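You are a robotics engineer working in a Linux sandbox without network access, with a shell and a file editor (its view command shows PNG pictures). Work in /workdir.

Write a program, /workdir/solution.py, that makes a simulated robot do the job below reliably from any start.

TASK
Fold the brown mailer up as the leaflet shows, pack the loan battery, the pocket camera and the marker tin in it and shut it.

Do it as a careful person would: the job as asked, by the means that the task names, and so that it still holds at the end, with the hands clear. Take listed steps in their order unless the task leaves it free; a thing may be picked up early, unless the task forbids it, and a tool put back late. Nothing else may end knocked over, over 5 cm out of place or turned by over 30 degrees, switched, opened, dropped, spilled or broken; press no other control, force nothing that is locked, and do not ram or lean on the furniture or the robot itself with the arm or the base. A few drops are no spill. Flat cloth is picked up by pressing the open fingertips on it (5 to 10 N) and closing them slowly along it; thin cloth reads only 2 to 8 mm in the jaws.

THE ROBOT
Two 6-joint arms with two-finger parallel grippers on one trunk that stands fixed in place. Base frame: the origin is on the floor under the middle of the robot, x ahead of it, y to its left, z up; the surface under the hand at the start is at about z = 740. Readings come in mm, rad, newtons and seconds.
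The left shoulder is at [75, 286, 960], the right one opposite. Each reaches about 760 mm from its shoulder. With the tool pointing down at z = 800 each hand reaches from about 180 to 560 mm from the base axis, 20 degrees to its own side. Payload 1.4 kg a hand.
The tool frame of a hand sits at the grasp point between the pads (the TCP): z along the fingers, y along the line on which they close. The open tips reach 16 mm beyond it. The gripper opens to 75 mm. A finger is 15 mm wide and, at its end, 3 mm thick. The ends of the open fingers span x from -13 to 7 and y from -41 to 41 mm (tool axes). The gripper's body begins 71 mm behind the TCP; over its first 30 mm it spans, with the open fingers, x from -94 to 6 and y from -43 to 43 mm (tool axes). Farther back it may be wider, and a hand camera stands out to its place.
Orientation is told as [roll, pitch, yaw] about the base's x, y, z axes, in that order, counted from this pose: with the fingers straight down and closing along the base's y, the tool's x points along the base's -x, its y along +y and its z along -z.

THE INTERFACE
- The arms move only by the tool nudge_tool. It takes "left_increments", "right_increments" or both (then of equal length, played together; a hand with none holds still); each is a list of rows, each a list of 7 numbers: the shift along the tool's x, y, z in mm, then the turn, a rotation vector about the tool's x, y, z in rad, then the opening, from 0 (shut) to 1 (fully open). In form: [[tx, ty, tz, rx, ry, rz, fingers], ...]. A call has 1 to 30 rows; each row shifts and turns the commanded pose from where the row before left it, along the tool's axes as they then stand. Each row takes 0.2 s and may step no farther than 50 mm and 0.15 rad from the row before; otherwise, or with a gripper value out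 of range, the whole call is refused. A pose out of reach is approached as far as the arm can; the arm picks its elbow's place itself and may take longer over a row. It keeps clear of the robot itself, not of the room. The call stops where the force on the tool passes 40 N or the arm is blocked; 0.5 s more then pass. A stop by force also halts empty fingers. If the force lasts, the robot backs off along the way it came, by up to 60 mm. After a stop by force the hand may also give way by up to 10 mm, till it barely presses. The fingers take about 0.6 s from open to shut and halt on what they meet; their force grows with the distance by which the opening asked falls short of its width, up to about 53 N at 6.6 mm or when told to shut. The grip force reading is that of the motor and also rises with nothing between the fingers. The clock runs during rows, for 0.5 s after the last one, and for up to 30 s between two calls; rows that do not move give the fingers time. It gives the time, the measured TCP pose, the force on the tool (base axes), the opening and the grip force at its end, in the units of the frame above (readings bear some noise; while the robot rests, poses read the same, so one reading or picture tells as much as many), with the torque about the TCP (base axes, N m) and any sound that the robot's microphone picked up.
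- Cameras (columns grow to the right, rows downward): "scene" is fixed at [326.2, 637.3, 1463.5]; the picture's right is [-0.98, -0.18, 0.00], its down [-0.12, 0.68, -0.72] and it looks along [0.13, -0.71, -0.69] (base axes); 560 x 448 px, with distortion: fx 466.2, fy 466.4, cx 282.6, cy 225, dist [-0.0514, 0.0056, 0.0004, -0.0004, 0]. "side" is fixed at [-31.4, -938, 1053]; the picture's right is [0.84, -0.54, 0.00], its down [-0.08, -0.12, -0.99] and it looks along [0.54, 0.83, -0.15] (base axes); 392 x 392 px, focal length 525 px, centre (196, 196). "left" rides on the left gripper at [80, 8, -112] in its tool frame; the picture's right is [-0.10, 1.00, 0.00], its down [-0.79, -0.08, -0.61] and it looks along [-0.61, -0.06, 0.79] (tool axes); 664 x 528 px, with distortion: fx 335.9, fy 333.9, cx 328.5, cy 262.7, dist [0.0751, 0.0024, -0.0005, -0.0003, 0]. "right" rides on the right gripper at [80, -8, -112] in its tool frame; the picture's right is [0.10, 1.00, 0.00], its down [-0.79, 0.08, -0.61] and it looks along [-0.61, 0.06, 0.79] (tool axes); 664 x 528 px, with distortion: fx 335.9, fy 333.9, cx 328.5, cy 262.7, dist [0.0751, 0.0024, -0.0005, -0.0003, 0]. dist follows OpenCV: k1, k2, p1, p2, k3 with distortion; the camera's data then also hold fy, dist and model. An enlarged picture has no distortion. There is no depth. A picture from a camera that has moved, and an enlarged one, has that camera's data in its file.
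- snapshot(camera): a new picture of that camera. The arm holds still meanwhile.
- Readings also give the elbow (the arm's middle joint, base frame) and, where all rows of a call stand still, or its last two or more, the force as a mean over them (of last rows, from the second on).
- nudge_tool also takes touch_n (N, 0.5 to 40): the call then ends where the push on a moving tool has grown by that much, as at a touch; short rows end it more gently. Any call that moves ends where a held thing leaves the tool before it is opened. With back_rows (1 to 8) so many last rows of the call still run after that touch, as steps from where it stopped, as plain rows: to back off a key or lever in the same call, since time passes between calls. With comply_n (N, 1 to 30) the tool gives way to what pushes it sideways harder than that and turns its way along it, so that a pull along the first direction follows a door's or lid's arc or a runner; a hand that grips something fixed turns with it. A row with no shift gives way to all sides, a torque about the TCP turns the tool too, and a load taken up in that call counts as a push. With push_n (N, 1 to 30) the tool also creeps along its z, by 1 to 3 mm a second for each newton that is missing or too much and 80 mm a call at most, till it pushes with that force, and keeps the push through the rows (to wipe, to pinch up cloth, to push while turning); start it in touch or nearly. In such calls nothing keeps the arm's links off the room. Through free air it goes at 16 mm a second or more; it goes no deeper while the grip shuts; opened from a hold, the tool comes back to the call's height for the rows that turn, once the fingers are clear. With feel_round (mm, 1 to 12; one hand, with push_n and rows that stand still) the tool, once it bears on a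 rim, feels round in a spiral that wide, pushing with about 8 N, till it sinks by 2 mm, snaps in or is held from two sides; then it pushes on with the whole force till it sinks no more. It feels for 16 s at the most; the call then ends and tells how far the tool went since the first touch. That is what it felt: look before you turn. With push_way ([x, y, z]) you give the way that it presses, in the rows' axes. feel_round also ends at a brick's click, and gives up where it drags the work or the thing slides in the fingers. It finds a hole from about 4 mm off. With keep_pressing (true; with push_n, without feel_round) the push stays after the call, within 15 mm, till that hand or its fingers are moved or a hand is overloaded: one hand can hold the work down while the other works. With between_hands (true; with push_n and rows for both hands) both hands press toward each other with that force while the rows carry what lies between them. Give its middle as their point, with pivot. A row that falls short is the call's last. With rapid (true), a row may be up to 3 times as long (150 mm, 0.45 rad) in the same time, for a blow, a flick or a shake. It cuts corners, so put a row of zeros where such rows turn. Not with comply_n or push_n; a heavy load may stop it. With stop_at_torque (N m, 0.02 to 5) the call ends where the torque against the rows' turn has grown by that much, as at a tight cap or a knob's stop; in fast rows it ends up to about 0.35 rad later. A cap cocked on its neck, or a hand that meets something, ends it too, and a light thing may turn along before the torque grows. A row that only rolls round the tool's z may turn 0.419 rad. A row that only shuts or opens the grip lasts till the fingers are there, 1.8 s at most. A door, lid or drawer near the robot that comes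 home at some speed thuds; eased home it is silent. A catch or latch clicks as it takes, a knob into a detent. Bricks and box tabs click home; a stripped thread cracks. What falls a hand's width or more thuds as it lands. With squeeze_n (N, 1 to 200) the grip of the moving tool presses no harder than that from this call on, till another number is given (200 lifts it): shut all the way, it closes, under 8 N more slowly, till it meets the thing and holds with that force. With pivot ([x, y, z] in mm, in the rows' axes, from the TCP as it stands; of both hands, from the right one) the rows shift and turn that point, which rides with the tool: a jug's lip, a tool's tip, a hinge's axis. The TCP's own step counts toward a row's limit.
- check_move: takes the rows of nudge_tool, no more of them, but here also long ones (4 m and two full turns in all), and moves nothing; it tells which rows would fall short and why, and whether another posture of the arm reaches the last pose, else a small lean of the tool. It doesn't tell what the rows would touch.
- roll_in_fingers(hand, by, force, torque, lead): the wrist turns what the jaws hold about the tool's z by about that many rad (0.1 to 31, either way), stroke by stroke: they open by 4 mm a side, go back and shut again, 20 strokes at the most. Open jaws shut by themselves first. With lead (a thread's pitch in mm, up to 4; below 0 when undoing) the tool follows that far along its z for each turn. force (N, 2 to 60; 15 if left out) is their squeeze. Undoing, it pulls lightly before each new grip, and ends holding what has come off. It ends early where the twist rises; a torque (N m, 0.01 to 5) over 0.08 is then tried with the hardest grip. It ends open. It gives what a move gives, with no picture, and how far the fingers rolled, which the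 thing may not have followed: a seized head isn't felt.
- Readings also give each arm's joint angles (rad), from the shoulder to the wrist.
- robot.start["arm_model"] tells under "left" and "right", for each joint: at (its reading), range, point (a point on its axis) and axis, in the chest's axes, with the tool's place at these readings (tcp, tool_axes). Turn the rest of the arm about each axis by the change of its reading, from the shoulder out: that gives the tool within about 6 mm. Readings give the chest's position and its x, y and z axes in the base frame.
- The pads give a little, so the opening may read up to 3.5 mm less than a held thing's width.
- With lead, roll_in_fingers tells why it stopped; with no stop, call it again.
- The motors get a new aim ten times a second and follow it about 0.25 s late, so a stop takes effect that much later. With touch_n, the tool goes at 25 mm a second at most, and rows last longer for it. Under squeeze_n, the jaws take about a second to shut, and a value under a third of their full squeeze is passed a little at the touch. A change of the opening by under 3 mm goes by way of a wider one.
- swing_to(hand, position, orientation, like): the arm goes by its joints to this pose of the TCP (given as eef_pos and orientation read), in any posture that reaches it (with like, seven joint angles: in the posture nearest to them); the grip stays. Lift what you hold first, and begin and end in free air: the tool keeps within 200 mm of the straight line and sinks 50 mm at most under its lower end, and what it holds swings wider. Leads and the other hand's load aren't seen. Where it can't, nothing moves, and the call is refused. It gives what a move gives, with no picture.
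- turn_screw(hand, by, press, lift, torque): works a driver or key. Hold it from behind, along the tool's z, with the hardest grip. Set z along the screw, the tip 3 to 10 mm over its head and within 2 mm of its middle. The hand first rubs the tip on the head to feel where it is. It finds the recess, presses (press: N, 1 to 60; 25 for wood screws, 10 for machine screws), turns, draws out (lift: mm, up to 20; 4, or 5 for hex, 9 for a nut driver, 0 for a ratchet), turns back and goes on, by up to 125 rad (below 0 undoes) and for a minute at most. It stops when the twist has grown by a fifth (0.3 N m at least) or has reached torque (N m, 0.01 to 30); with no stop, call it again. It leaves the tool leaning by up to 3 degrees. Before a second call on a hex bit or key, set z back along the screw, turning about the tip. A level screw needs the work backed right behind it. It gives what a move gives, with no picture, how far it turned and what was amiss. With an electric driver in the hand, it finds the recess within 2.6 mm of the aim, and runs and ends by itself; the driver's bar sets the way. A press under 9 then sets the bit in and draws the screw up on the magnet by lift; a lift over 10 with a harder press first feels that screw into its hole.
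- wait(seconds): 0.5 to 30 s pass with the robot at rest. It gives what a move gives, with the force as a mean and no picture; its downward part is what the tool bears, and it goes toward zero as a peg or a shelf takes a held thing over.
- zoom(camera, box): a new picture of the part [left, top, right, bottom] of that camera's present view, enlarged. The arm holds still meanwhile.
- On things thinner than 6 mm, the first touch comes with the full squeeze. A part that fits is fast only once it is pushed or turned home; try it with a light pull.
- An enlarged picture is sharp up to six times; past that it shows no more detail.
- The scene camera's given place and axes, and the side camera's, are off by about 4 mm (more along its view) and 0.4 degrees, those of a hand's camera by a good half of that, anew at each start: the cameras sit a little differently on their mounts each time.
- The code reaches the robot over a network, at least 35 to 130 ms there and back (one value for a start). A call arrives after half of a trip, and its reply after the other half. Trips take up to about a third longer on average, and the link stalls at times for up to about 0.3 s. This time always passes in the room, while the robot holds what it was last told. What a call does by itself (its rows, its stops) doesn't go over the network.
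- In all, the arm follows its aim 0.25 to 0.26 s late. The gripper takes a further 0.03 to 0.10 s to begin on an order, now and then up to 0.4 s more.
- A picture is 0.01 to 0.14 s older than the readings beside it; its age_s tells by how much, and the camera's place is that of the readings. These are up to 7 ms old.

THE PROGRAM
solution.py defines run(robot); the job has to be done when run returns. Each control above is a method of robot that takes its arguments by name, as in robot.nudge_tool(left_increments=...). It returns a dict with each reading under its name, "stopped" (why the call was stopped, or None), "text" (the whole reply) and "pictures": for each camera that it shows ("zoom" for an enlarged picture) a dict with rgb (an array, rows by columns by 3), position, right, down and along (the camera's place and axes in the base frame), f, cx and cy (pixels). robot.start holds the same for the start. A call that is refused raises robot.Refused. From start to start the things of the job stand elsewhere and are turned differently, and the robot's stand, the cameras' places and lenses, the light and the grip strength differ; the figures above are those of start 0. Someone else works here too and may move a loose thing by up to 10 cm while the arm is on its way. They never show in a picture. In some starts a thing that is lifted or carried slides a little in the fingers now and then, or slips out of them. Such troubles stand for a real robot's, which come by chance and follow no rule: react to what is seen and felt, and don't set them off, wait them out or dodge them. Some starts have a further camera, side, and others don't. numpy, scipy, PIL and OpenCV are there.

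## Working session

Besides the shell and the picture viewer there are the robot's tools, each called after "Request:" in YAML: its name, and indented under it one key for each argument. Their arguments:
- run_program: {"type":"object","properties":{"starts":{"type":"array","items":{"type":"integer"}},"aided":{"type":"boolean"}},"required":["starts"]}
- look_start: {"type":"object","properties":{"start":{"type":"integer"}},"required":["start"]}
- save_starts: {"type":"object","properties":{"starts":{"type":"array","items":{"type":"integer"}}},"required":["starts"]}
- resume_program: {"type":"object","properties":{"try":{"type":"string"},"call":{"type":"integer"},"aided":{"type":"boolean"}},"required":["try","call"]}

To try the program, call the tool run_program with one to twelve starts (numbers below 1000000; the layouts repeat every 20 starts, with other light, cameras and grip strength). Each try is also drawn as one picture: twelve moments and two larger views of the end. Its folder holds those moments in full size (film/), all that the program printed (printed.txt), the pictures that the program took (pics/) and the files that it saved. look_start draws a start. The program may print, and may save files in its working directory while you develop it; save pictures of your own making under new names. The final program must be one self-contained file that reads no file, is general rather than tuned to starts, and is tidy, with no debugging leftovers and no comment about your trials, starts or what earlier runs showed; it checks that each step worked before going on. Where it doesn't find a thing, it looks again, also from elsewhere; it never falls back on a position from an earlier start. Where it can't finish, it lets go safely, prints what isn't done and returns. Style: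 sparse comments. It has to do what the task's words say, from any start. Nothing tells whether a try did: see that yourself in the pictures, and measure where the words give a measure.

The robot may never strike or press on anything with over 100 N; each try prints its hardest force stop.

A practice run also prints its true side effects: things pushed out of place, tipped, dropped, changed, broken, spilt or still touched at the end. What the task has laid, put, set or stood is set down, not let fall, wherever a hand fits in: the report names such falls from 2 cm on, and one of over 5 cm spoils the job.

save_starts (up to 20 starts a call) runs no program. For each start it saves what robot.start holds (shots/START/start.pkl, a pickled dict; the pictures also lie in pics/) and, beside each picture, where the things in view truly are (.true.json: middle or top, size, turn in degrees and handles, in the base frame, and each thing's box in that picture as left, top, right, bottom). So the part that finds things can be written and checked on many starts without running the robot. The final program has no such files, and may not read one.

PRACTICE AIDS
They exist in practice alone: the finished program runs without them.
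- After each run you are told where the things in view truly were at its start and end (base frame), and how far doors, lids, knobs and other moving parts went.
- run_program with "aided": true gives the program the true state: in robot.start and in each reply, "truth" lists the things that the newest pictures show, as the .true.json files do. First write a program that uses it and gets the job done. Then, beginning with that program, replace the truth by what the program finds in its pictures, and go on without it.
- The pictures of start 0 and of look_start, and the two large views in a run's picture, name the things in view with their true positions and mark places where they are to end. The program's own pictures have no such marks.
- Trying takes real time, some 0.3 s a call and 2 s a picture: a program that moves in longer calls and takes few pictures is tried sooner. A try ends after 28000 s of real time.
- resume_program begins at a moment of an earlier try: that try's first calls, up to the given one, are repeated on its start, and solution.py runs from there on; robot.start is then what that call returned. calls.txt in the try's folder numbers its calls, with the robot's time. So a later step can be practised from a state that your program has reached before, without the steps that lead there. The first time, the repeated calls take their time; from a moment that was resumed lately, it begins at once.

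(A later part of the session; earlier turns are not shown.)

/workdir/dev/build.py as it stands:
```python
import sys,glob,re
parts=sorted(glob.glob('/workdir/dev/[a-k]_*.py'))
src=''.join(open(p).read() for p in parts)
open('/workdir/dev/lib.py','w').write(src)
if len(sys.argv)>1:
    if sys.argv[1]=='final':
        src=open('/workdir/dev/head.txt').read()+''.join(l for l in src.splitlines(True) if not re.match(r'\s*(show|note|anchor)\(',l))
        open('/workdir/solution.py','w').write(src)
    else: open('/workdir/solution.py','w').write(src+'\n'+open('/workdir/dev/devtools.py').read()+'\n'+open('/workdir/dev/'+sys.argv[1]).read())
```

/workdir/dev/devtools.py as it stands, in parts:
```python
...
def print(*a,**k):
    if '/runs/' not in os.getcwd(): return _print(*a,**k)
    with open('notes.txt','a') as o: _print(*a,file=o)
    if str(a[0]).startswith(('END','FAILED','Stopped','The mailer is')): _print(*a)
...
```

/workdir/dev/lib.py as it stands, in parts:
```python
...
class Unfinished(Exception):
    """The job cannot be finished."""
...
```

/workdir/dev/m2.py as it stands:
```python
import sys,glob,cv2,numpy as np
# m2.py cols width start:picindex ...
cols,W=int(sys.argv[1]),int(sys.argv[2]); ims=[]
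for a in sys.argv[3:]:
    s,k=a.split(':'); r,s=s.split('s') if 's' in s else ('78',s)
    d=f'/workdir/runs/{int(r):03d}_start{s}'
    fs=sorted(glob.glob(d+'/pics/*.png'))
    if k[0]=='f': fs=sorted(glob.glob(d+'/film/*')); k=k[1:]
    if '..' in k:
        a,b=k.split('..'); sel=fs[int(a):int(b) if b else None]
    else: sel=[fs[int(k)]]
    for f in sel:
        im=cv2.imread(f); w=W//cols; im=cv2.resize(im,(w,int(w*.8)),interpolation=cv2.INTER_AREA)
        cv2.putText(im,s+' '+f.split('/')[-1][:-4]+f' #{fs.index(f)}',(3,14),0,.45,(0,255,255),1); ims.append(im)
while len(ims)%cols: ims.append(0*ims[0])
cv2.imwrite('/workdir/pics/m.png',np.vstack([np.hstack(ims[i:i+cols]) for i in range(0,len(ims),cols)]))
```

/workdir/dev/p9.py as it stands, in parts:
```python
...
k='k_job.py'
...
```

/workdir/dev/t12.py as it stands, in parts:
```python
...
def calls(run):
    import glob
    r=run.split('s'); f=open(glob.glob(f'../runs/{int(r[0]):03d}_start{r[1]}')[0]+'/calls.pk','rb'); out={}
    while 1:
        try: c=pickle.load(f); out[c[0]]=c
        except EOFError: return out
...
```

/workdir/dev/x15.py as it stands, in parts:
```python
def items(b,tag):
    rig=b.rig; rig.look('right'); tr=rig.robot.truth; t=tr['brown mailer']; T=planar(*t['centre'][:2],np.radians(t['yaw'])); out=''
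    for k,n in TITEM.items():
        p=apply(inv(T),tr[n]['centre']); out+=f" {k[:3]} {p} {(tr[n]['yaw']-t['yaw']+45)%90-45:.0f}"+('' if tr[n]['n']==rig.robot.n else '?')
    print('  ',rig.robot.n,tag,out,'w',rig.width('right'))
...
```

View /workdir/pics/m.png

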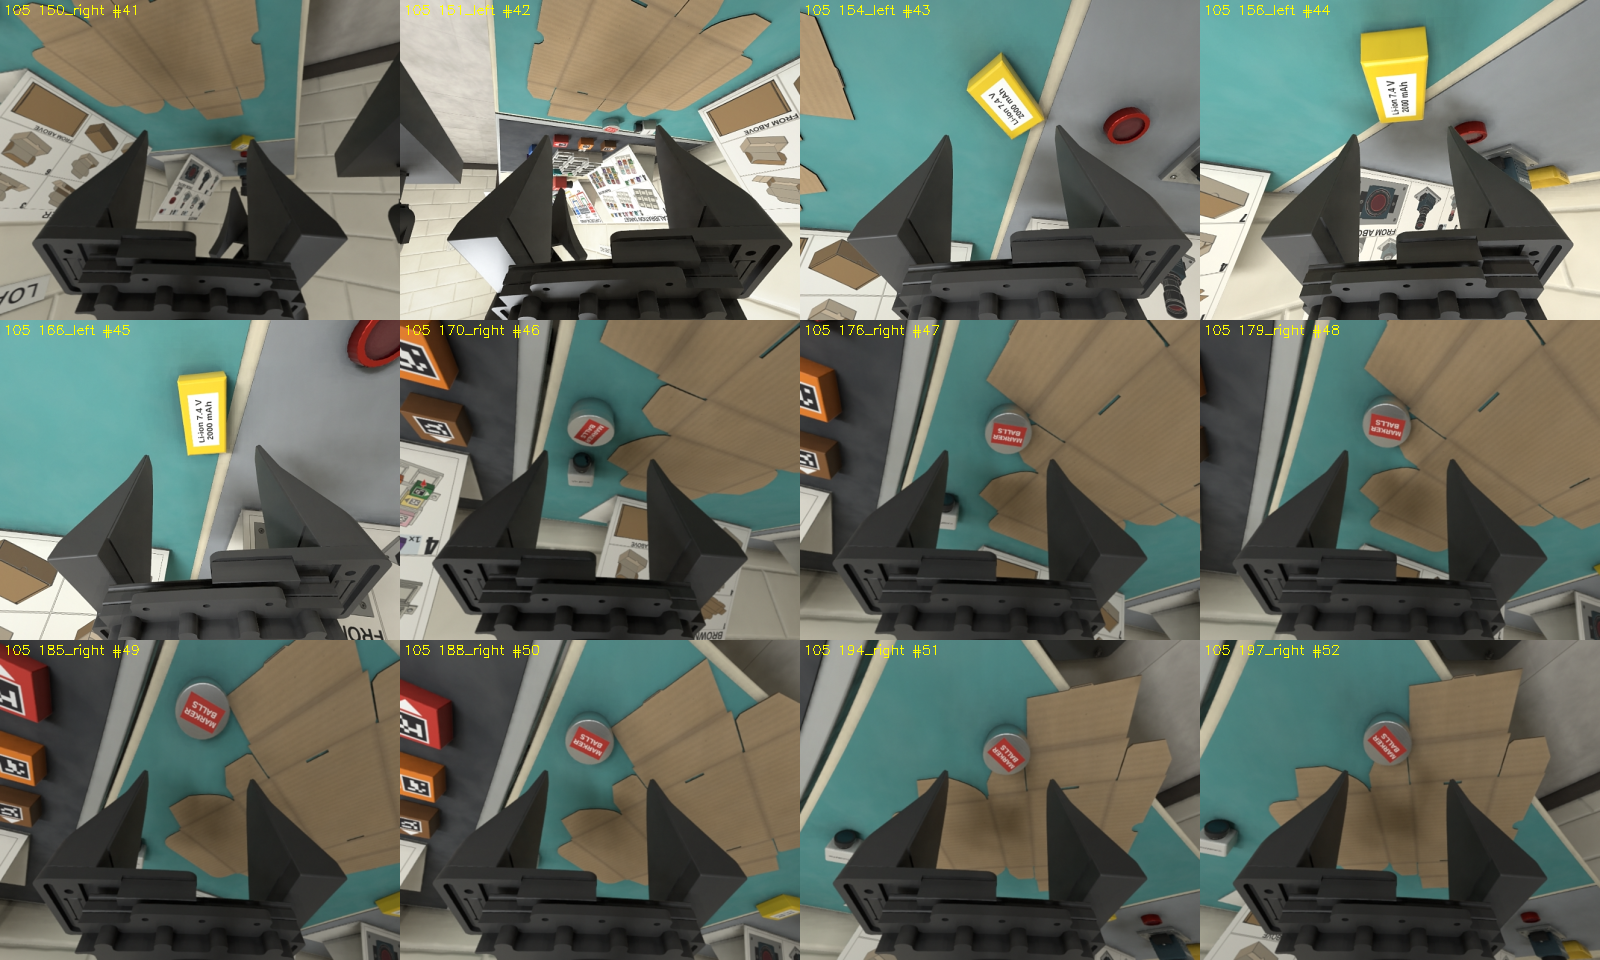

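```bash
cd /workdir/runs; grep -v "nudge_tool$\|snapshot$\|zoom$\|wait$" 078_*/calls.txt | head; ls 078_start100/film | head -3; cd ../dev; python3 m2.py 4 1600 113:-14..-10 117:-22..-18 119:-8..-4; cp ../pics/m.png ../pics/m1.png; for s in 113 117 119 118 100 115 111; do ls ../runs/078_start$s/pics/*.png | wc -l; done; grep -h "settle" ../runs/074_*/notes.txt | awk '{print $3,$4,int($5/3)*3}' | sort | uniq -c
```

```text
00_0s.png
01_29s.png
02_62s.png
128
140
120
97
102
135
126
      8 left True 0
      4 left True 3
     11 right False 6
      1 right False 9
      8 right True 0
      3 right True 3
      1 right True 6
```

View /workdir/pics/m1.png

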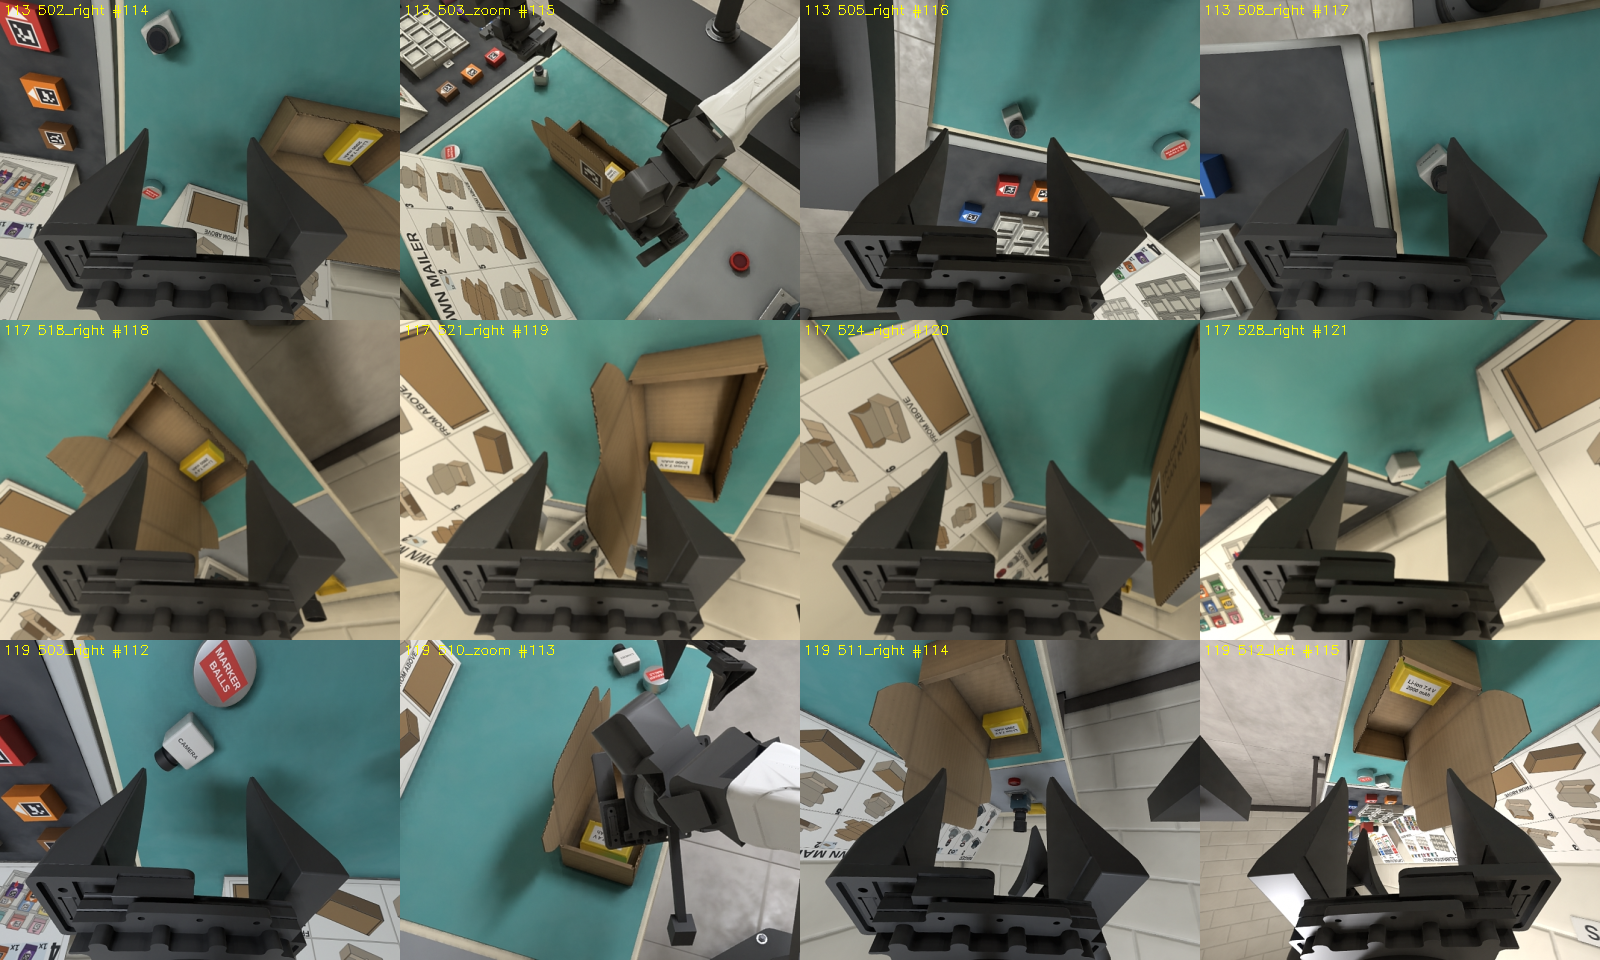

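```bash
cd /workdir/dev; cat > t40.py <<'EOF'
import pickle,glob,sys,re,numpy as np
for d in sorted(glob.glob(f'/workdir/runs/{sys.argv[1]}_*')):
    notes=[(int(m.group(1)),m.group(2)) for l in open(d+'/notes.txt') for m in [re.match(r'\s+(\d+) STEP (.*)',l)] if m]
    f=open(d+'/calls.pk','rb'); best={}
    while True:
        try: n,k,a,r=pickle.load(f)
        except EOFError: break
        if 'left_contact_force' not in r or k not in('nudge_tool','wait'): continue
        step=([''] +[s for m,s in notes if m<n])[-1]
        for h in('left','right'):
            F=np.array(r[h+'_contact_force']); x=np.linalg.norm(F)
            if x>best.get((step,h),(0,))[0]: best[step,h]=(x,n,F)
    print(d[-7:],'; '.join(f'{k[0][:14]} {k[1][0]} {v[0]:.0f}@{v[1]}' for k,v in sorted(best.items(),key=lambda x:-x[1][0])[:5]))
EOF
python3 t40.py 074; python3 t40.py 067; python3 - <<'EOF'
import pickle,numpy as np
f=open('/workdir/runs/074_start40/calls.pk','rb')
while True:
    try: n,k,a,r=pickle.load(f)
    except EOFError: break
    if k=='nudge_tool' and n%25==0: print(n,r['left_contact_force'],r['right_contact_force'])
EOF
```

```text
start40 fold the right l 20@233; fold the right l 20@245; fold the left  l 20@232; square the bac l 19@268; square the fro l 19@261
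start41 lift a side fl r 21@325; raise the fron r 18@167; fold the left  l 18@245; lock the left  r 18@337; lift a side fl l 18@293
start43 raise the firs r 19@319; fold the left  r 18@267; square the bac r 18@299; fold the left  r 18@274; square the fro r 18@284
start44 straighten the r 20@269; raise the firs l 20@373; fold the left  r 20@292; fold the left  r 19@279; square the bac l 19@332
start45 lift a side fl l 19@379; fold the left  l 18@340; square the bac l 18@365; fold the right l 18@341; raise the back r 18@227
start47 fold the left  l 19@240; square the bac l 19@274; straighten the r 19@204; fold the right l 19@241; raise the fron r 19@191
start48 lift a side fl l 18@330; fold the left  l 18@248; fold the right l 18@254; square the fro l 17@271; square the bac l 17@280
start49 raise the firs l 19@329; lock the left  r 19@356; fold the right l 19@281; square the bac l 18@306; fold the left  l 18@272
start50 raise the fron r 21@187; raise the back r 19@182; straighten the r 18@202; fold the left  r 18@229; lift a side fl r 18@160
start54 straighten the r 19@186; fold the right l 18@236; fold the left  l 18@235; lock the left  r 18@346; lift a side fl l 18@318
start56 square the bac l 18@348; fold the left  l 18@314; lift a side fl l 18@362; raise the back r 17@155; raise the fron r 17@265
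start75 lock the left  l 19@398; fold the left  l 17@295; square the bac l 17@329; fold the right l 17@296; fold the right l 17@309
start22 raise the fron r 19@182; straighten the r 19@196; fold the left  l 18@265; lift a side fl l 17@347; lock the left  r 17@377
start26 lift a side fl r 18@349; fold the left  r 18@275; fold the right r 18@267; square the fro r 18@291; square the bac r 18@303
start28 lift a side fl l 16@109;  r 7@51; lift a side fl r 6@112;  l 5@63
start30 lift a side fl r 20@352; fold the left  r 18@247; raise the back r 18@169; square the bac l 18@306; raise the fron r 17@204
start32 square the bac l 19@277; lock the left  r 19@337; straighten the r 18@209; tuck the flap  r 18@672; fold the left  l 18@243
start36  l 6@74;  r 6@61
start37 lock the right l 18@339; raise the fron l 17@171; tuck the flap  l 16@525; square the bac r 16@261; raise the back l 16@151
start38 raise the firs r 19@330; fold the right l 19@276; straighten the l 18@211; lock the right r 18@407; fold the right l 18@257
start51 raise the firs l 22@349; fold the right l 20@263; fold the right l 20@258; straighten the l 19@241; raise the firs r 19@351
start53 fold the right r 22@299; fold the left  r 22@301; fold the left  r 21@314; square the bac r 20@332; square the fro r 20@327
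start55 lift a side fl l 18@136; raise the back r 16@184; lift a side fl r 14@175;  r 8@110;  l 7@61
start59 fold the right r 20@250; raise the firs r 20@324; fold the left  r 19@254; fold the left  r 19@263; square the fro r 19@278
50 [0.0, 0.4, 0.3] [0.6, 0.3, 0.5]
75 [-1.6, -0.3, -0.7] [-0.5, -0.1, -0.9]
125 [-1.6, 1.5, 15.9] [0.9, -0.1, 0.4]
150 [0.3, -0.1, -0.1] [-0.8, -0.5, 1.3]
200 [0.9, 0.5, 1.3] [-0.2, -0.1, 16.3]
225 [1.1, 0.0, -0.5] [-0.6, -1.0, 16.7]
250 [-2.4, 1.4, 18.1] [-0.1, 0.1, 0.6]
300 [-2.1, 1.4, 17.3] [-1.0, 1.4, -0.5]
375 [0.2, 0.5, 0.1] [-0.4, 0.5, 0.0]
400 [0.7, -0.5, -0.4] [2.0, -0.6, 0.2]
450 [-0.8, -0.5, 7.9] [0.6, -1.0, 0.8]
500 [-1.0, 0.0, 7.6] [-0.8, -0.9, 3.1]
525 [-0.5, -0.6, -1.2] [-2.5, -2.3, 9.7]
```

```bash
cd /workdir/dev; cat > x16.py <<'EOF'
SHOW=False
def make_room(*a): raise Unfinished('test ends')
EOF
python3 build.py x16.py
```

```text
(no output)
```

Request:
run_program:
  starts: [111,112,115,117]

```text
start 111: the program crashed; ended at 2 s after 2 calls; force stops 0; side effects: none; picture: runs/079_start111/film.png
truly, at the start (base frame, mm): brown mailer middle [445.0, -79.0, 741.0], turned -94.0 degrees; loan battery middle [552.0, 138.0, 753.0], turned 61.0 degrees; brown mailer inside top [449.0, -79.0, 742.0], turned -94.0 degrees; pocket camera middle [449.0, -390.0, 754.0], turned -162.0 degrees; marker tin middle [593.0, -276.0, 752.0], turned -38.0 degrees; brown mailer left front ear middle [378.0, 42.0, 741.0], turned to -0.0 degrees (shut 90.0, open 0.0); brown mailer left wall top middle [455.0, 71.0, 741.0], turned to -0.0 degrees (shut 90.0, open 0.0); brown mailer left outer wall middle [453.0, 43.0, 741.0], turned to -0.0 degrees (shut 90.0, open 0.0); brown mailer left inner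 wall middle [457.0, 99.0, 741.0], turned to 0.0 degrees (shut 90.0, open 0.0); brown mailer front wall middle [368.0, -73.0, 741.0], turned to 0.0 degrees (shut 90.0, open 0.0); brown mailer left back ear middle [528.0, 31.0, 741.0], turned to 0.0 degrees (shut 90.0, open 0.0); brown mailer back wall middle [522.0, -84.0, 741.0], turned to -0.0 degrees (shut 90.0, open 0.0); marker block middle [409.0, -595.0, 752.0], turned 82.0 degrees; brown mailer right front ear middle [361.0, -189.0, 741.0], turned to -0.0 degrees (shut 90.0, open 0.0); new filter middle [464.0, 325.0, 747.0], turned -90.0 degrees; marker block middle [464.0, -495.0, 752.0], turned 96.0 degrees
truly, at the end (base frame, mm): brown mailer middle [445.0, -79.0, 741.0], turned -94.0 degrees; loan battery middle [552.0, 138.0, 753.0], turned 61.0 degrees; brown mailer inside top [449.0, -79.0, 742.0], turned -94.0 degrees; pocket camera middle [449.0, -390.0, 754.0], turned -162.0 degrees; marker tin middle [593.0, -276.0, 752.0], turned -38.0 degrees; brown mailer right front ear middle [361.0, -189.0, 741.0], turned to -0.0 degrees (shut 90.0, open 0.0); brown mailer right inner wall middle [432.0, -256.0, 741.0], turned to 0.0 degrees (shut 90.0, open 0.0); lens hood middle [494.0, 485.0, 864.0], turned -90.0 degrees; new filter middle [464.0, 325.0, 747.0], turned -90.0 degrees; brown mailer right wall top middle [434.0, -229.0, 741.0], turned to -0.0 degrees (shut 90.0, open 0.0); imager lens middle [494.0, 485.0, 832.0], turned -90.0 degrees; brown mailer right outer wall middle [436.0, -200.0, 741.0], turned to -0.0 degrees (shut 90.0, open 0.0); lamp ring middle [494.0, 485.0, 803.0], turned -90.0 degrees; marker block middle [464.0, -495.0, 752.0], turned 96.0 degrees; brown mailer right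 back ear middle [512.0, -199.0, 741.0], turned to 0.0 degrees (shut 90.0, open 0.0); brown mailer front wall middle [368.0, -73.0, 741.0], turned to 0.0 degrees (shut 90.0, open 0.0)
truly, parts that move: brown mailer left front ear turns from 90 (shut) to 0 (open) degrees: -0 at the start, -0 to -0 on the way, -0 at the end; brown mailer left wall top turns from 90 (shut) to 0 (open) degrees: -0 at the start, -0 to -0 on the way, -0 at the end; brown mailer left outer wall turns from 90 (shut) to 0 (open) degrees: -0 at the start, -0 to -0 on the way, -0 at the end; brown mailer left inner wall turns from 90 (shut) to 0 (open) degrees: 0 at the start, 0 to 0 on the way, 0 at the end; brown mailer front wall turns from 90 (shut) to 0 (open) degrees: 0 at the start, 0 to 0 on the way, 0 at the end; brown mailer left back ear turns from 90 (shut) to 0 (open) degrees: 0 at the start, 0 to 0 on the way, 0 at the end; brown mailer back wall turns from 90 (shut) to 0 (open) degrees: -0 at the start, -0 to -0 on the way, -0 at the end; brown mailer right front ear turns from 90 (shut) to 0 (open) degrees: -0 at the start, -0 to -0 on the way, -0 at the end
Traceback (most recent call last):
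  File "solution.py", line 2410, in run
    bench.place = survey(bench.rig)
                  ~~~~~~^^^^^^^^^^^
  File "solution.py", line 694, in survey
    pictures = [rig.look('scene')]
                ~~~~~~~~^^^^^^^^^
  File "solution.py", line 2459, in look
    with open('views.pk','ab') as o: pickle.dump((v.n,v.place,self.gains[a[0]]),o)
                                     ~~~~~~~~~~~^^^^^^^^^^^^^^^^^^^^^^^^^^^^^^^^^^
AttributeError: Can't get local object 'Robot.__getattr__.<locals>.call'

start 112: the program crashed; ended at 2 s after 2 calls; force stops 0; side effects: none; picture: runs/079_start112/film.png
truly, at the start (base frame, mm): brown mailer middle [433.0, -34.0, 741.0], turned -125.0 degrees; loan battery middle [438.0, 325.0, 753.0], turned -45.0 degrees; brown mailer inside top [436.0, -36.0, 742.0], turned -125.0 degrees; pocket camera middle [564.0, -205.0, 756.0], turned -114.0 degrees; marker tin middle [681.0, -236.0, 752.0], turned 157.0 degrees; brown mailer right inner wall middle [332.0, -180.0, 741.0], turned to -0.0 degrees (shut 90.0, open 0.0); brown mailer right wall top middle [347.0, -157.0, 741.0], turned to -0.0 degrees (shut 90.0, open 0.0); brown mailer right outer wall middle [363.0, -134.0, 741.0], turned to 0.0 degrees (shut 90.0, open 0.0); brown mailer right back ear middle [429.0, -172.0, 741.0], turned to 0.0 degrees (shut 90.0, open 0.0); brown mailer front wall middle [369.0, 10.0, 741.0], turned to -0.0 degrees (shut 90.0, open 0.0); brown mailer right front ear middle [305.0, -86.0, 741.0], turned to 0.0 degrees (shut 90.0, open 0.0); brown mailer left front ear middle [436.0, 104.0, 741.0], turned to -0.0 degrees (shut 90.0, open 0.0); brown mailer right lid wing middle [499.0, -209.0, 741.0], turned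 to 0.0 degrees (shut 90.0, open 0.0); brown mailer left outer wall middle [502.0, 67.0, 741.0], turned to -0.0 degrees (shut 90.0, open 0.0); brown mailer back wall middle [496.0, -77.0, 741.0], turned to -0.0 degrees (shut 90.0, open 0.0); brown mailer left wall top middle [518.0, 90.0, 741.0], turned to -0.0 degrees (shut 90.0, open 0.0)
truly, at the end (base frame, mm): brown mailer middle [433.0, -34.0, 741.0], turned -125.0 degrees; loan battery middle [438.0, 325.0, 753.0], turned -45.0 degrees; brown mailer inside top [436.0, -36.0, 742.0], turned -125.0 degrees; pocket camera middle [564.0, -205.0, 756.0], turned -114.0 degrees; marker tin middle [681.0, -236.0, 752.0], turned 157.0 degrees; brown mailer right inner wall middle [332.0, -180.0, 741.0], turned to -0.0 degrees (shut 90.0, open 0.0); marker block middle [464.0, -395.0, 752.0], turned 96.0 degrees; brown mailer right wall top middle [347.0, -157.0, 741.0], turned to -0.0 degrees (shut 90.0, open 0.0); new filter middle [464.0, 425.0, 747.0], turned -90.0 degrees; marker block middle [409.0, -495.0, 752.0], turned 82.0 degrees; brown mailer right outer wall middle [363.0, -134.0, 741.0], turned to 0.0 degrees (shut 90.0, open 0.0); brown mailer right back ear middle [429.0, -172.0, 741.0], turned to 0.0 degrees (shut 90.0, open 0.0); brown mailer right lid wing middle [499.0, -209.0, 741.0], turned to 0.0 degrees (shut 90.0, open 0.0); brown mailer right front ear middle [305.0, -86.0, 741.0], turned to 0.0 degrees (shut 90.0, open 0.0); marker block middle [544.0, -395.0, 752.0], turned -174.0 degrees; lens hood middle [494.0, 585.0, 864.0], turned -90.0 degrees
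truly, parts that move: brown mailer right inner wall turns from 90 (shut) to 0 (open) degrees: -0 at the start, -0 to -0 on the way, -0 at the end; brown mailer right wall top turns from 90 (shut) to 0 (open) degrees: -0 at the start, -0 to -0 on the way, -0 at the end; brown mailer right outer wall turns from 90 (shut) to 0 (open) degrees: 0 at the start, 0 to 0 on the way, 0 at the end; brown mailer right back ear turns from 90 (shut) to 0 (open) degrees: 0 at the start, 0 to 0 on the way, 0 at the end; brown mailer front wall turns from 90 (shut) to 0 (open) degrees: -0 at the start, -0 to -0 on the way, -0 at the end; brown mailer right front ear turns from 90 (shut) to 0 (open) degrees: 0 at the start, 0 to 0 on the way, 0 at the end; brown mailer left front ear turns from 90 (shut) to 0 (open) degrees: -0 at the start, -0 to -0 on the way, -0 at the end; brown mailer right lid wing turns from 90 (shut) to 0 (open) degrees: 0 at the start, 0 to 0 on the way, 0 at the end
Traceback (most recent call last):
  File "solution.py", line 2410, in run
    bench.place = survey(bench.rig)
                  ~~~~~~^^^^^^^^^^^
  File "solution.py", line 694, in survey
    pictures = [rig.look('scene')]
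                ~~~~~~~~^^^^^^^^^
  File "solution.py", line 2459, in look
    with open('views.pk','ab') as o: pickle.dump((v.n,v.place,self.gains[a[0]]),o)
                                     ~~~~~~~~~~~^^^^^^^^^^^^^^^^^^^^^^^^^^^^^^^^^^
AttributeError: Can't get local object 'Robot.__getattr__.<locals>.call'

start 115: the program crashed; ended at 2 s after 2 calls; force stops 0; side effects: none; picture: runs/079_start115/film.png
truly, at the start (base frame, mm): brown mailer middle [336.0, 102.0, 741.0], turned 55.0 degrees; loan battery middle [405.0, 378.0, 753.0], turned 66.0 degrees; brown mailer inside top [333.0, 104.0, 742.0], turned 55.0 degrees; pocket camera middle [545.0, -171.0, 754.0], turned 86.0 degrees; marker tin middle [557.0, -96.0, 752.0], turned 100.0 degrees; marker block middle [309.0, -495.0, 752.0], turned 6.0 degrees; marker block middle [309.0, -395.0, 752.0], turned 82.0 degrees; marker block middle [309.0, -595.0, 752.0], turned -6.0 degrees; marker block middle [364.0, -295.0, 752.0], turned 96.0 degrees; brown mailer back wall middle [273.0, 147.0, 741.0], turned to -0.0 degrees (shut 90.0, open 0.0); marker block middle [444.0, -295.0, 752.0], turned -174.0 degrees; brown mailer lid middle [211.0, 191.0, 741.0], turned to -0.0 degrees (shut 90.0, open 0.0); brown mailer right back ear middle [341.0, 240.0, 741.0], turned to 0.0 degrees (shut 90.0, open 0.0); brown mailer right lid wing middle [272.0, 278.0, 741.0], turned to 0.0 degrees (shut 90.0, open 0.0); brown mailer right outer wall middle [407.0, 201.0, 741.0], turned to -0.0 degrees (shut 90.0, open 0.0); brown mailer left back ear middle [208.0, 52.0, 741.0], turned to 0.0 degrees (shut 90.0, open 0.0)
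truly, at the end (base frame, mm): brown mailer middle [336.0, 102.0, 741.0], turned 55.0 degrees; loan battery middle [405.0, 378.0, 753.0], turned 66.0 degrees; brown mailer inside top [333.0, 104.0, 742.0], turned 55.0 degrees; pocket camera middle [545.0, -171.0, 754.0], turned 86.0 degrees; marker tin middle [557.0, -96.0, 752.0], turned 100.0 degrees; marker block middle [309.0, -395.0, 752.0], turned 82.0 degrees; marker block middle [364.0, -295.0, 752.0], turned 96.0 degrees; brown mailer right lid wing middle [272.0, 278.0, 741.0], turned to 0.0 degrees (shut 90.0, open 0.0); brown mailer right back ear middle [341.0, 240.0, 741.0], turned to 0.0 degrees (shut 90.0, open 0.0); marker block middle [444.0, -295.0, 752.0], turned -174.0 degrees; marker block middle [309.0, -495.0, 752.0], turned 6.0 degrees; brown mailer lid middle [211.0, 191.0, 741.0], turned to -0.0 degrees (shut 90.0, open 0.0); brown mailer tuck flap middle [152.0, 233.0, 741.0], turned to -0.0 degrees (shut 90.0, open 0.0); brown mailer right wall top middle [423.0, 224.0, 741.0], turned to -0.0 degrees (shut 90.0, open 0.0); brown mailer right inner wall middle [439.0, 247.0, 741.0], turned to -0.0 degrees (shut 90.0, open 0.0); brown mailer right outer wall middle [407.0, 201.0, 741.0], turned to -0.0 degrees (shut 90.0, open 0.0)
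truly, parts that move: brown mailer back wall turns from 90 (shut) to 0 (open) degrees: -0 at the start, -0 to -0 on the way, -0 at the end; brown mailer lid turns from 90 (shut) to 0 (open) degrees: -0 at the start, -0 to -0 on the way, -0 at the end; brown mailer right back ear turns from 90 (shut) to 0 (open) degrees: 0 at the start, 0 to 0 on the way, 0 at the end; brown mailer right lid wing turns from 90 (shut) to 0 (open) degrees: 0 at the start, 0 to 0 on the way, 0 at the end; brown mailer right outer wall turns from 90 (shut) to 0 (open) degrees: -0 at the start, -0 to -0 on the way, -0 at the end; brown mailer left back ear turns from 90 (shut) to 0 (open) degrees: 0 at the start, 0 to 0 on the way, 0 at the end; brown mailer tuck flap turns from 90 (shut) to 0 (open) degrees: -0 at the start, -0 to -0 on the way, -0 at the end; brown mailer right wall top turns from 90 (shut) to 0 (open) degrees: -0 at the start, -0 to -0 on the way, -0 at the end
Traceback (most recent call last):
  File "solution.py", line 2410, in run
    bench.place = survey(bench.rig)
                  ~~~~~~^^^^^^^^^^^
  File "solution.py", line 694, in survey
    pictures = [rig.look('scene')]
                ~~~~~~~~^^^^^^^^^
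  File "solution.py", line 2459, in look
    with open('views.pk','ab') as o: pickle.dump((v.n,v.place,self.gains[a[0]]),o)
                                     ~~~~~~~~~~~^^^^^^^^^^^^^^^^^^^^^^^^^^^^^^^^^^
AttributeError: Can't get local object 'Robot.__getattr__.<locals>.call'

start 117: the program crashed; ended at 2 s after 2 calls; force stops 0; side effects: none; picture: runs/079_start117/film.png
truly, at the start (base frame, mm): brown mailer middle [471.0, -28.0, 741.0], turned -103.0 degrees; loan battery middle [604.0, 276.0, 753.0], turned -76.0 degrees; brown mailer inside top [474.0, -29.0, 742.0], turned -103.0 degrees; pocket camera middle [726.0, -272.0, 754.0], turned 40.0 degrees; marker tin middle [595.0, -231.0, 752.0], turned -56.0 degrees; marker block middle [409.0, -545.0, 752.0], turned 82.0 degrees; brown mailer left front ear middle [423.0, 101.0, 741.0], turned to -0.0 degrees (shut 90.0, open 0.0); marker block middle [409.0, -645.0, 752.0], turned 6.0 degrees; brown mailer front wall middle [396.0, -11.0, 741.0], turned to 0.0 degrees (shut 90.0, open 0.0); marker block middle [464.0, -445.0, 752.0], turned 96.0 degrees; brown mailer left outer wall middle [498.0, 91.0, 741.0], turned to -0.0 degrees (shut 90.0, open 0.0); brown mailer left wall top middle [504.0, 118.0, 741.0], turned to -0.0 degrees (shut 90.0, open 0.0); brown mailer left inner wall middle [510.0, 145.0, 741.0], turned to 0.0 degrees (shut 90.0, open 0.0); marker block middle [409.0, -745.0, 752.0], turned -6.0 degrees; marker block middle [544.0, -445.0, 752.0], turned -174.0 degrees; brown mailer right front ear middle [371.0, -124.0, 741.0], turned to -0.0 degrees (shut 90.0, open 0.0)
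truly, at the end (base frame, mm): brown mailer middle [471.0, -28.0, 741.0], turned -103.0 degrees; loan battery middle [604.0, 276.0, 753.0], turned -76.0 degrees; brown mailer inside top [474.0, -29.0, 742.0], turned -103.0 degrees; pocket camera middle [726.0, -272.0, 754.0], turned 40.0 degrees; marker tin middle [595.0, -231.0, 752.0], turned -56.0 degrees; new filter middle [464.0, 375.0, 747.0], turned -90.0 degrees; brown mailer right inner wall middle [431.0, -202.0, 741.0], turned to 0.0 degrees (shut 90.0, open 0.0); marker block middle [464.0, -445.0, 752.0], turned 96.0 degrees; brown mailer right wall top middle [437.0, -175.0, 741.0], turned to -0.0 degrees (shut 90.0, open 0.0); brown mailer right front ear middle [371.0, -124.0, 741.0], turned to -0.0 degrees (shut 90.0, open 0.0); marker block middle [409.0, -545.0, 752.0], turned 82.0 degrees; brown mailer right outer wall middle [444.0, -147.0, 741.0], turned to -0.0 degrees (shut 90.0, open 0.0); brown mailer left front ear middle [423.0, 101.0, 741.0], turned to -0.0 degrees (shut 90.0, open 0.0); marker block middle [544.0, -445.0, 752.0], turned -174.0 degrees; brown mailer left inner wall middle [510.0, 145.0, 741.0], turned to 0.0 degrees (shut 90.0, open 0.0); brown mailer right back ear middle [518.0, -158.0, 741.0], turned to 0.0 degrees (shut 90.0, open 0.0)
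truly, parts that move: brown mailer left front ear turns from 90 (shut) to 0 (open) degrees: -0 at the start, -0 to -0 on the way, -0 at the end; brown mailer front wall turns from 90 (shut) to 0 (open) degrees: 0 at the start, 0 to 0 on the way, 0 at the end; brown mailer left outer wall turns from 90 (shut) to 0 (open) degrees: -0 at the start, -0 to -0 on the way, -0 at the end; brown mailer left wall top turns from 90 (shut) to 0 (open) degrees: -0 at the start, -0 to -0 on the way, -0 at the end; brown mailer left inner wall turns from 90 (shut) to 0 (open) degrees: 0 at the start, 0 to 0 on the way, 0 at the end; brown mailer right front ear turns from 90 (shut) to 0 (open) degrees: -0 at the start, -0 to -0 on the way, -0 at the end; brown mailer right inner wall turns from 90 (shut) to 0 (open) degrees: 0 at the start, 0 to 0 on the way, 0 at the end; brown mailer right wall top turns from 90 (shut) to 0 (open) degrees: -0 at the start, -0 to -0 on the way, -0 at the end
Traceback (most recent call last):
  File "solution.py", line 2410, in run
    bench.place = survey(bench.rig)
                  ~~~~~~^^^^^^^^^^^
  File "solution.py", line 694, in survey
    pictures = [rig.look('scene')]
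                ~~~~~~~~^^^^^^^^^
  File "solution.py", line 2459, in look
    with open('views.pk','ab') as o: pickle.dump((v.n,v.place,self.gains[a[0]]),o)
                                     ~~~~~~~~~~~^^^^^^^^^^^^^^^^^^^^^^^^^^^^^^^^^^
AttributeError: Can't get local object 'Robot.__getattr__.<locals>.call'
```

```bash
cd /workdir/dev; python3 t40.py 079; for s in 111 112 115 117; do echo == $s; grep -v "support\|FOUND\| hold " ../runs/079_start$s/notes.txt | cut -c1-170 | head -50; done
```

```text
== 111
== 112
== 115
== 117Traceback (most recent call last):
  File "/workdir/dev/t40.py", line 3, in <module>
    notes=[(int(m.group(1)),m.group(2)) for l in open(d+'/notes.txt') for m in [re.match(r'\s+(\d+) STEP (.*)',l)] if m]
                                                 ~~~~^^^^^^^^^^^^^^^^
FileNotFoundError: [Errno 2] No such file or directory: '/workdir/runs/079_start111/notes.txt'
grep: ../runs/079_start111/notes.txt: No such file or directory
grep: ../runs/079_start112/notes.txt: No such file or directory
grep: ../runs/079_start115/notes.txt: No such file or directory
grep: ../runs/079_start117/notes.txt: No such file or directory
```

```bash
cd /workdir/dev; cat x11.py > x16.py; cat >> x16.py <<'EOF'
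SHOW=False
def make_room(*a): raise Unfinished('test ends')
EOF
cat x16.py; python3 build.py x16.py
```

```text
_run=run
def run(robot):
    guarded(lambda:_run(fresh(robot)))
SHOW=False
def make_room(*a): raise Unfinished('test ends')
```

Request:
run_program:
  starts: [111,112,117]

```text
start 111: the program ran to its end; ended at 310 s after 159 calls; force stops 0; side effects: none; picture: runs/080_start111/film.png
truly, at the start (base frame, mm): brown mailer middle [445.0, -79.0, 741.0], turned -94.0 degrees; loan battery middle [552.0, 138.0, 753.0], turned 61.0 degrees; brown mailer inside top [449.0, -79.0, 742.0], turned -94.0 degrees; pocket camera middle [449.0, -390.0, 754.0], turned -162.0 degrees; marker tin middle [593.0, -276.0, 752.0], turned -38.0 degrees; brown mailer left front ear middle [378.0, 42.0, 741.0], turned to -0.0 degrees (shut 90.0, open 0.0); brown mailer left wall top middle [455.0, 71.0, 741.0], turned to -0.0 degrees (shut 90.0, open 0.0); brown mailer left outer wall middle [453.0, 43.0, 741.0], turned to -0.0 degrees (shut 90.0, open 0.0); brown mailer left inner wall middle [457.0, 99.0, 741.0], turned to 0.0 degrees (shut 90.0, open 0.0); brown mailer front wall middle [368.0, -73.0, 741.0], turned to 0.0 degrees (shut 90.0, open 0.0); brown mailer left back ear middle [528.0, 31.0, 741.0], turned to 0.0 degrees (shut 90.0, open 0.0); brown mailer back wall middle [522.0, -84.0, 741.0], turned to -0.0 degrees (shut 90.0, open 0.0); marker block middle [409.0, -595.0, 752.0], turned 82.0 degrees; brown mailer right front ear middle [361.0, -189.0, 741.0], turned to -0.0 degrees (shut 90.0, open 0.0); new filter middle [464.0, 325.0, 747.0], turned -90.0 degrees; marker block middle [464.0, -495.0, 752.0], turned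 96.0 degrees
truly, at the end (base frame, mm): brown mailer middle [389.0, -6.0, 741.0], turned -90.0 degrees; loan battery middle [605.0, 159.0, 753.0], turned -14.0 degrees; brown mailer inside top [393.0, -6.0, 742.0], turned -90.0 degrees; pocket camera middle [449.0, -390.0, 754.0], turned -162.0 degrees; marker tin middle [596.0, -351.0, 752.0], turned -44.0 degrees; brown mailer right inner wall middle [391.0, -184.0, 741.0], turned to 0.0 degrees (shut 90.0, open 0.0); lens hood middle [494.0, 485.0, 864.0], turned -90.0 degrees; brown mailer right lid wing middle [435.0, -112.0, 844.0], turned to 17.0 degrees (shut 90.0, open 0.0); new filter middle [464.0, 325.0, 747.0], turned -90.0 degrees; brown mailer left inner wall middle [388.0, 169.0, 754.0], turned to 3.0 degrees (shut 90.0, open 0.0); brown mailer right front ear middle [319.0, -122.0, 754.0], turned to 1.0 degrees (shut 90.0, open 0.0); imager lens middle [494.0, 485.0, 832.0], turned -90.0 degrees; brown mailer right wall top middle [391.0, -157.0, 741.0], turned to -0.1 degrees (shut 90.0, open 0.0); lamp ring middle [494.0, 485.0, 803.0], turned -90.0 degrees; brown mailer left lid wing middle [439.0, 101.0, 844.0], turned to 0.0 degrees (shut 90.0, open 0.0); brown mailer left front ear middle [317.0, 108.0, 754.0], turned to 1.1 degrees (shut 90.0, open 0.0)
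truly, parts that move: brown mailer left front ear turns from 90 (shut) to 0 (open) degrees: -0 at the start, -0 to 4.1 on the way, 1.1 at the end; brown mailer left wall top turns from 90 (shut) to 0 (open) degrees: -0 at the start, -0.1 to 51.7 on the way, 22.6 at the end; brown mailer left outer wall turns from 90 (shut) to 0 (open) degrees: -0 at the start, -0.1 to 7.2 on the way, -0 at the end; brown mailer left inner wall turns from 90 (shut) to 0 (open) degrees: 0 at the start, 0 to 15.4 on the way, 3 at the end; brown mailer front wall turns from 90 (shut) to 0 (open) degrees: 0 at the start, 0 to 73.4 on the way, 32.2 at the end; brown mailer left back ear turns from 90 (shut) to 0 (open) degrees: 0 at the start, -13.9 to 1.2 on the way, -1.1 at the end; brown mailer back wall turns from 90 (shut) to 0 (open) degrees: -0 at the start, -0.6 to 88.2 on the way, 88.1 at the end; brown mailer right front ear turns from 90 (shut) to 0 (open) degrees: -0 at the start, -0 to 1.3 on the way, 1 at the end
Stopped: test ends. Not done: make room at the sides; raise the front wall and fold the ears in; fold and lock the side walls; pack the battery, the camera and the tin; fold the wings; shut the lid.
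END t 310.0 calls 159 cpu 8

start 112: the program ran to its end; ended at 341 s after 171 calls; force stops 0; side effects: none; picture: runs/080_start112/film.png
truly, at the start (base frame, mm): brown mailer middle [433.0, -34.0, 741.0], turned -125.0 degrees; loan battery middle [438.0, 325.0, 753.0], turned -45.0 degrees; brown mailer inside top [436.0, -36.0, 742.0], turned -125.0 degrees; pocket camera middle [564.0, -205.0, 756.0], turned -114.0 degrees; marker tin middle [681.0, -236.0, 752.0], turned 157.0 degrees; brown mailer right inner wall middle [332.0, -180.0, 741.0], turned to -0.0 degrees (shut 90.0, open 0.0); brown mailer right wall top middle [347.0, -157.0, 741.0], turned to -0.0 degrees (shut 90.0, open 0.0); brown mailer right outer wall middle [363.0, -134.0, 741.0], turned to 0.0 degrees (shut 90.0, open 0.0); brown mailer right back ear middle [429.0, -172.0, 741.0], turned to 0.0 degrees (shut 90.0, open 0.0); brown mailer front wall middle [369.0, 10.0, 741.0], turned to -0.0 degrees (shut 90.0, open 0.0); brown mailer right front ear middle [305.0, -86.0, 741.0], turned to 0.0 degrees (shut 90.0, open 0.0); brown mailer left front ear middle [436.0, 104.0, 741.0], turned to -0.0 degrees (shut 90.0, open 0.0); brown mailer right lid wing middle [499.0, -209.0, 741.0], turned to 0.0 degrees (shut 90.0, open 0.0); brown mailer left outer wall middle [502.0, 67.0, 741.0], turned to -0.0 degrees (shut 90.0, open 0.0); brown mailer back wall middle [496.0, -77.0, 741.0], turned to -0.0 degrees (shut 90.0, open 0.0); brown mailer left wall top middle [518.0, 90.0, 741.0], turned to -0.0 degrees (shut 90.0, open 0.0)
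truly, at the end (base frame, mm): brown mailer middle [407.0, 2.0, 741.0], turned -92.0 degrees; loan battery middle [499.0, 306.0, 753.0], turned 61.0 degrees; brown mailer inside top [411.0, 2.0, 742.0], turned -92.0 degrees; pocket camera middle [562.0, -273.0, 754.0], turned -88.0 degrees; marker tin middle [681.0, -236.0, 752.0], turned 157.0 degrees; marker block middle [464.0, -395.0, 752.0], turned 96.0 degrees; brown mailer right inner wall middle [402.0, -173.0, 754.0], turned to 3.6 degrees (shut 90.0, open 0.0); brown mailer left inner wall middle [412.0, 180.0, 741.0], turned to 0.1 degrees (shut 90.0, open 0.0); new filter middle [464.0, 425.0, 747.0], turned -90.0 degrees; brown mailer left lid wing middle [452.0, 106.0, 844.0], turned to 16.8 degrees (shut 90.0, open 0.0); marker block middle [409.0, -495.0, 752.0], turned 82.0 degrees; brown mailer left front ear middle [339.0, 119.0, 754.0], turned to 0.1 degrees (shut 90.0, open 0.0); brown mailer left wall top middle [411.0, 152.0, 741.0], turned to 0.0 degrees (shut 90.0, open 0.0); brown mailer right lid wing middle [451.0, -106.0, 844.0], turned to 0.2 degrees (shut 90.0, open 0.0); brown mailer right front ear middle [333.0, -112.0, 755.0], turned to 1.2 degrees (shut 90.0, open 0.0); brown mailer right wall top middle [403.0, -148.0, 742.0], turned to 23.5 degrees (shut 90.0, open 0.0)
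truly, parts that move: brown mailer right inner wall turns from 90 (shut) to 0 (open) degrees: -0 at the start, -0 to 16 on the way, 3.6 at the end; brown mailer right wall top turns from 90 (shut) to 0 (open) degrees: -0 at the start, -0.2 to 53 on the way, 23.5 at the end; brown mailer right outer wall turns from 90 (shut) to 0 (open) degrees: 0 at the start, -0.1 to 6.7 on the way, -0 at the end; brown mailer right back ear turns from 90 (shut) to 0 (open) degrees: 0 at the start, -13.8 to 1.2 on the way, -1.1 at the end; brown mailer front wall turns from 90 (shut) to 0 (open) degrees: -0 at the start, -0 to 74.7 on the way, 32.9 at the end; brown mailer right front ear turns from 90 (shut) to 0 (open) degrees: 0 at the start, 0 to 3.2 on the way, 1.2 at the end; brown mailer left front ear turns from 90 (shut) to 0 (open) degrees: -0 at the start, -0 to 0.1 on the way, 0.1 at the end; brown mailer right lid wing turns from 90 (shut) to 0 (open) degrees: 0 at the start, 0 to 0.2 on the way, 0.2 at the end
Stopped: test ends. Not done: make room at the sides; raise the front wall and fold the ears in; fold and lock the side walls; pack the battery, the camera and the tin; fold the wings; shut the lid.
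END t 341.2 calls 171 cpu 8

start 117: the program ran to its end; ended at 345 s after 173 calls; force stops 0; side effects: none; picture: runs/080_start117/film.png
truly, at the start (base frame, mm): brown mailer middle [471.0, -28.0, 741.0], turned -103.0 degrees; loan battery middle [604.0, 276.0, 753.0], turned -76.0 degrees; brown mailer inside top [474.0, -29.0, 742.0], turned -103.0 degrees; pocket camera middle [726.0, -272.0, 754.0], turned 40.0 degrees; marker tin middle [595.0, -231.0, 752.0], turned -56.0 degrees; marker block middle [409.0, -545.0, 752.0], turned 82.0 degrees; brown mailer left front ear middle [423.0, 101.0, 741.0], turned to -0.0 degrees (shut 90.0, open 0.0); marker block middle [409.0, -645.0, 752.0], turned 6.0 degrees; brown mailer front wall middle [396.0, -11.0, 741.0], turned to 0.0 degrees (shut 90.0, open 0.0); marker block middle [464.0, -445.0, 752.0], turned 96.0 degrees; brown mailer left outer wall middle [498.0, 91.0, 741.0], turned to -0.0 degrees (shut 90.0, open 0.0); brown mailer left wall top middle [504.0, 118.0, 741.0], turned to -0.0 degrees (shut 90.0, open 0.0); brown mailer left inner wall middle [510.0, 145.0, 741.0], turned to 0.0 degrees (shut 90.0, open 0.0); marker block middle [409.0, -745.0, 752.0], turned -6.0 degrees; marker block middle [544.0, -445.0, 752.0], turned -174.0 degrees; brown mailer right front ear middle [371.0, -124.0, 741.0], turned to -0.0 degrees (shut 90.0, open 0.0)
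truly, at the end (base frame, mm): brown mailer middle [412.0, -6.0, 741.0], turned -88.0 degrees; loan battery middle [604.0, 276.0, 753.0], turned -76.0 degrees; brown mailer inside top [416.0, -6.0, 742.0], turned -88.0 degrees; pocket camera middle [726.0, -272.0, 754.0], turned 40.0 degrees; marker tin middle [504.0, -280.0, 752.0], turned -54.0 degrees; new filter middle [464.0, 375.0, 747.0], turned -90.0 degrees; brown mailer left inner wall middle [407.0, 169.0, 754.0], turned to 5.1 degrees (shut 90.0, open 0.0); brown mailer right inner wall middle [418.0, -184.0, 741.0], turned to 0.2 degrees (shut 90.0, open 0.0); marker block middle [464.0, -445.0, 752.0], turned 96.0 degrees; brown mailer right front ear middle [345.0, -124.0, 754.0], turned to 0.1 degrees (shut 90.0, open 0.0); brown mailer right lid wing middle [463.0, -110.0, 844.0], turned to 17.0 degrees (shut 90.0, open 0.0); brown mailer right wall top middle [417.0, -156.0, 741.0], turned to 0.2 degrees (shut 90.0, open 0.0); brown mailer left lid wing middle [462.0, 102.0, 844.0], turned to 0.0 degrees (shut 90.0, open 0.0); brown mailer left front ear middle [338.0, 107.0, 755.0], turned to 1.2 degrees (shut 90.0, open 0.0); brown mailer left wall top middle [408.0, 144.0, 742.0], turned to 20.4 degrees (shut 90.0, open 0.0); marker block middle [409.0, -545.0, 752.0], turned 82.0 degrees
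truly, parts that move: brown mailer left front ear turns from 90 (shut) to 0 (open) degrees: -0 at the start, -0 to 2.6 on the way, 1.2 at the end; brown mailer front wall turns from 90 (shut) to 0 (open) degrees: 0 at the start, 0 to 74.8 on the way, 33 at the end; brown mailer left outer wall turns from 90 (shut) to 0 (open) degrees: -0 at the start, -0.2 to 7.7 on the way, -0 at the end; brown mailer left wall top turns from 90 (shut) to 0 (open) degrees: -0 at the start, -0.1 to 47.3 on the way, 20.4 at the end; brown mailer left inner wall turns from 90 (shut) to 0 (open) degrees: 0 at the start, 0 to 17.6 on the way, 5.1 at the end; brown mailer right front ear turns from 90 (shut) to 0 (open) degrees: -0 at the start, -0 to 0.1 on the way, 0.1 at the end; brown mailer right inner wall turns from 90 (shut) to 0 (open) degrees: 0 at the start, 0 to 0.2 on the way, 0.2 at the end; brown mailer right wall top turns from 90 (shut) to 0 (open) degrees: -0 at the start, -0.1 to 0.2 on the way, 0.2 at the end
Stopped: test ends. Not done: make room at the sides; raise the front wall and fold the ears in; fold and lock the side walls; pack the battery, the camera and the tin; fold the wings; shut the lid.
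END t 345.2 calls 173 cpu 8
```

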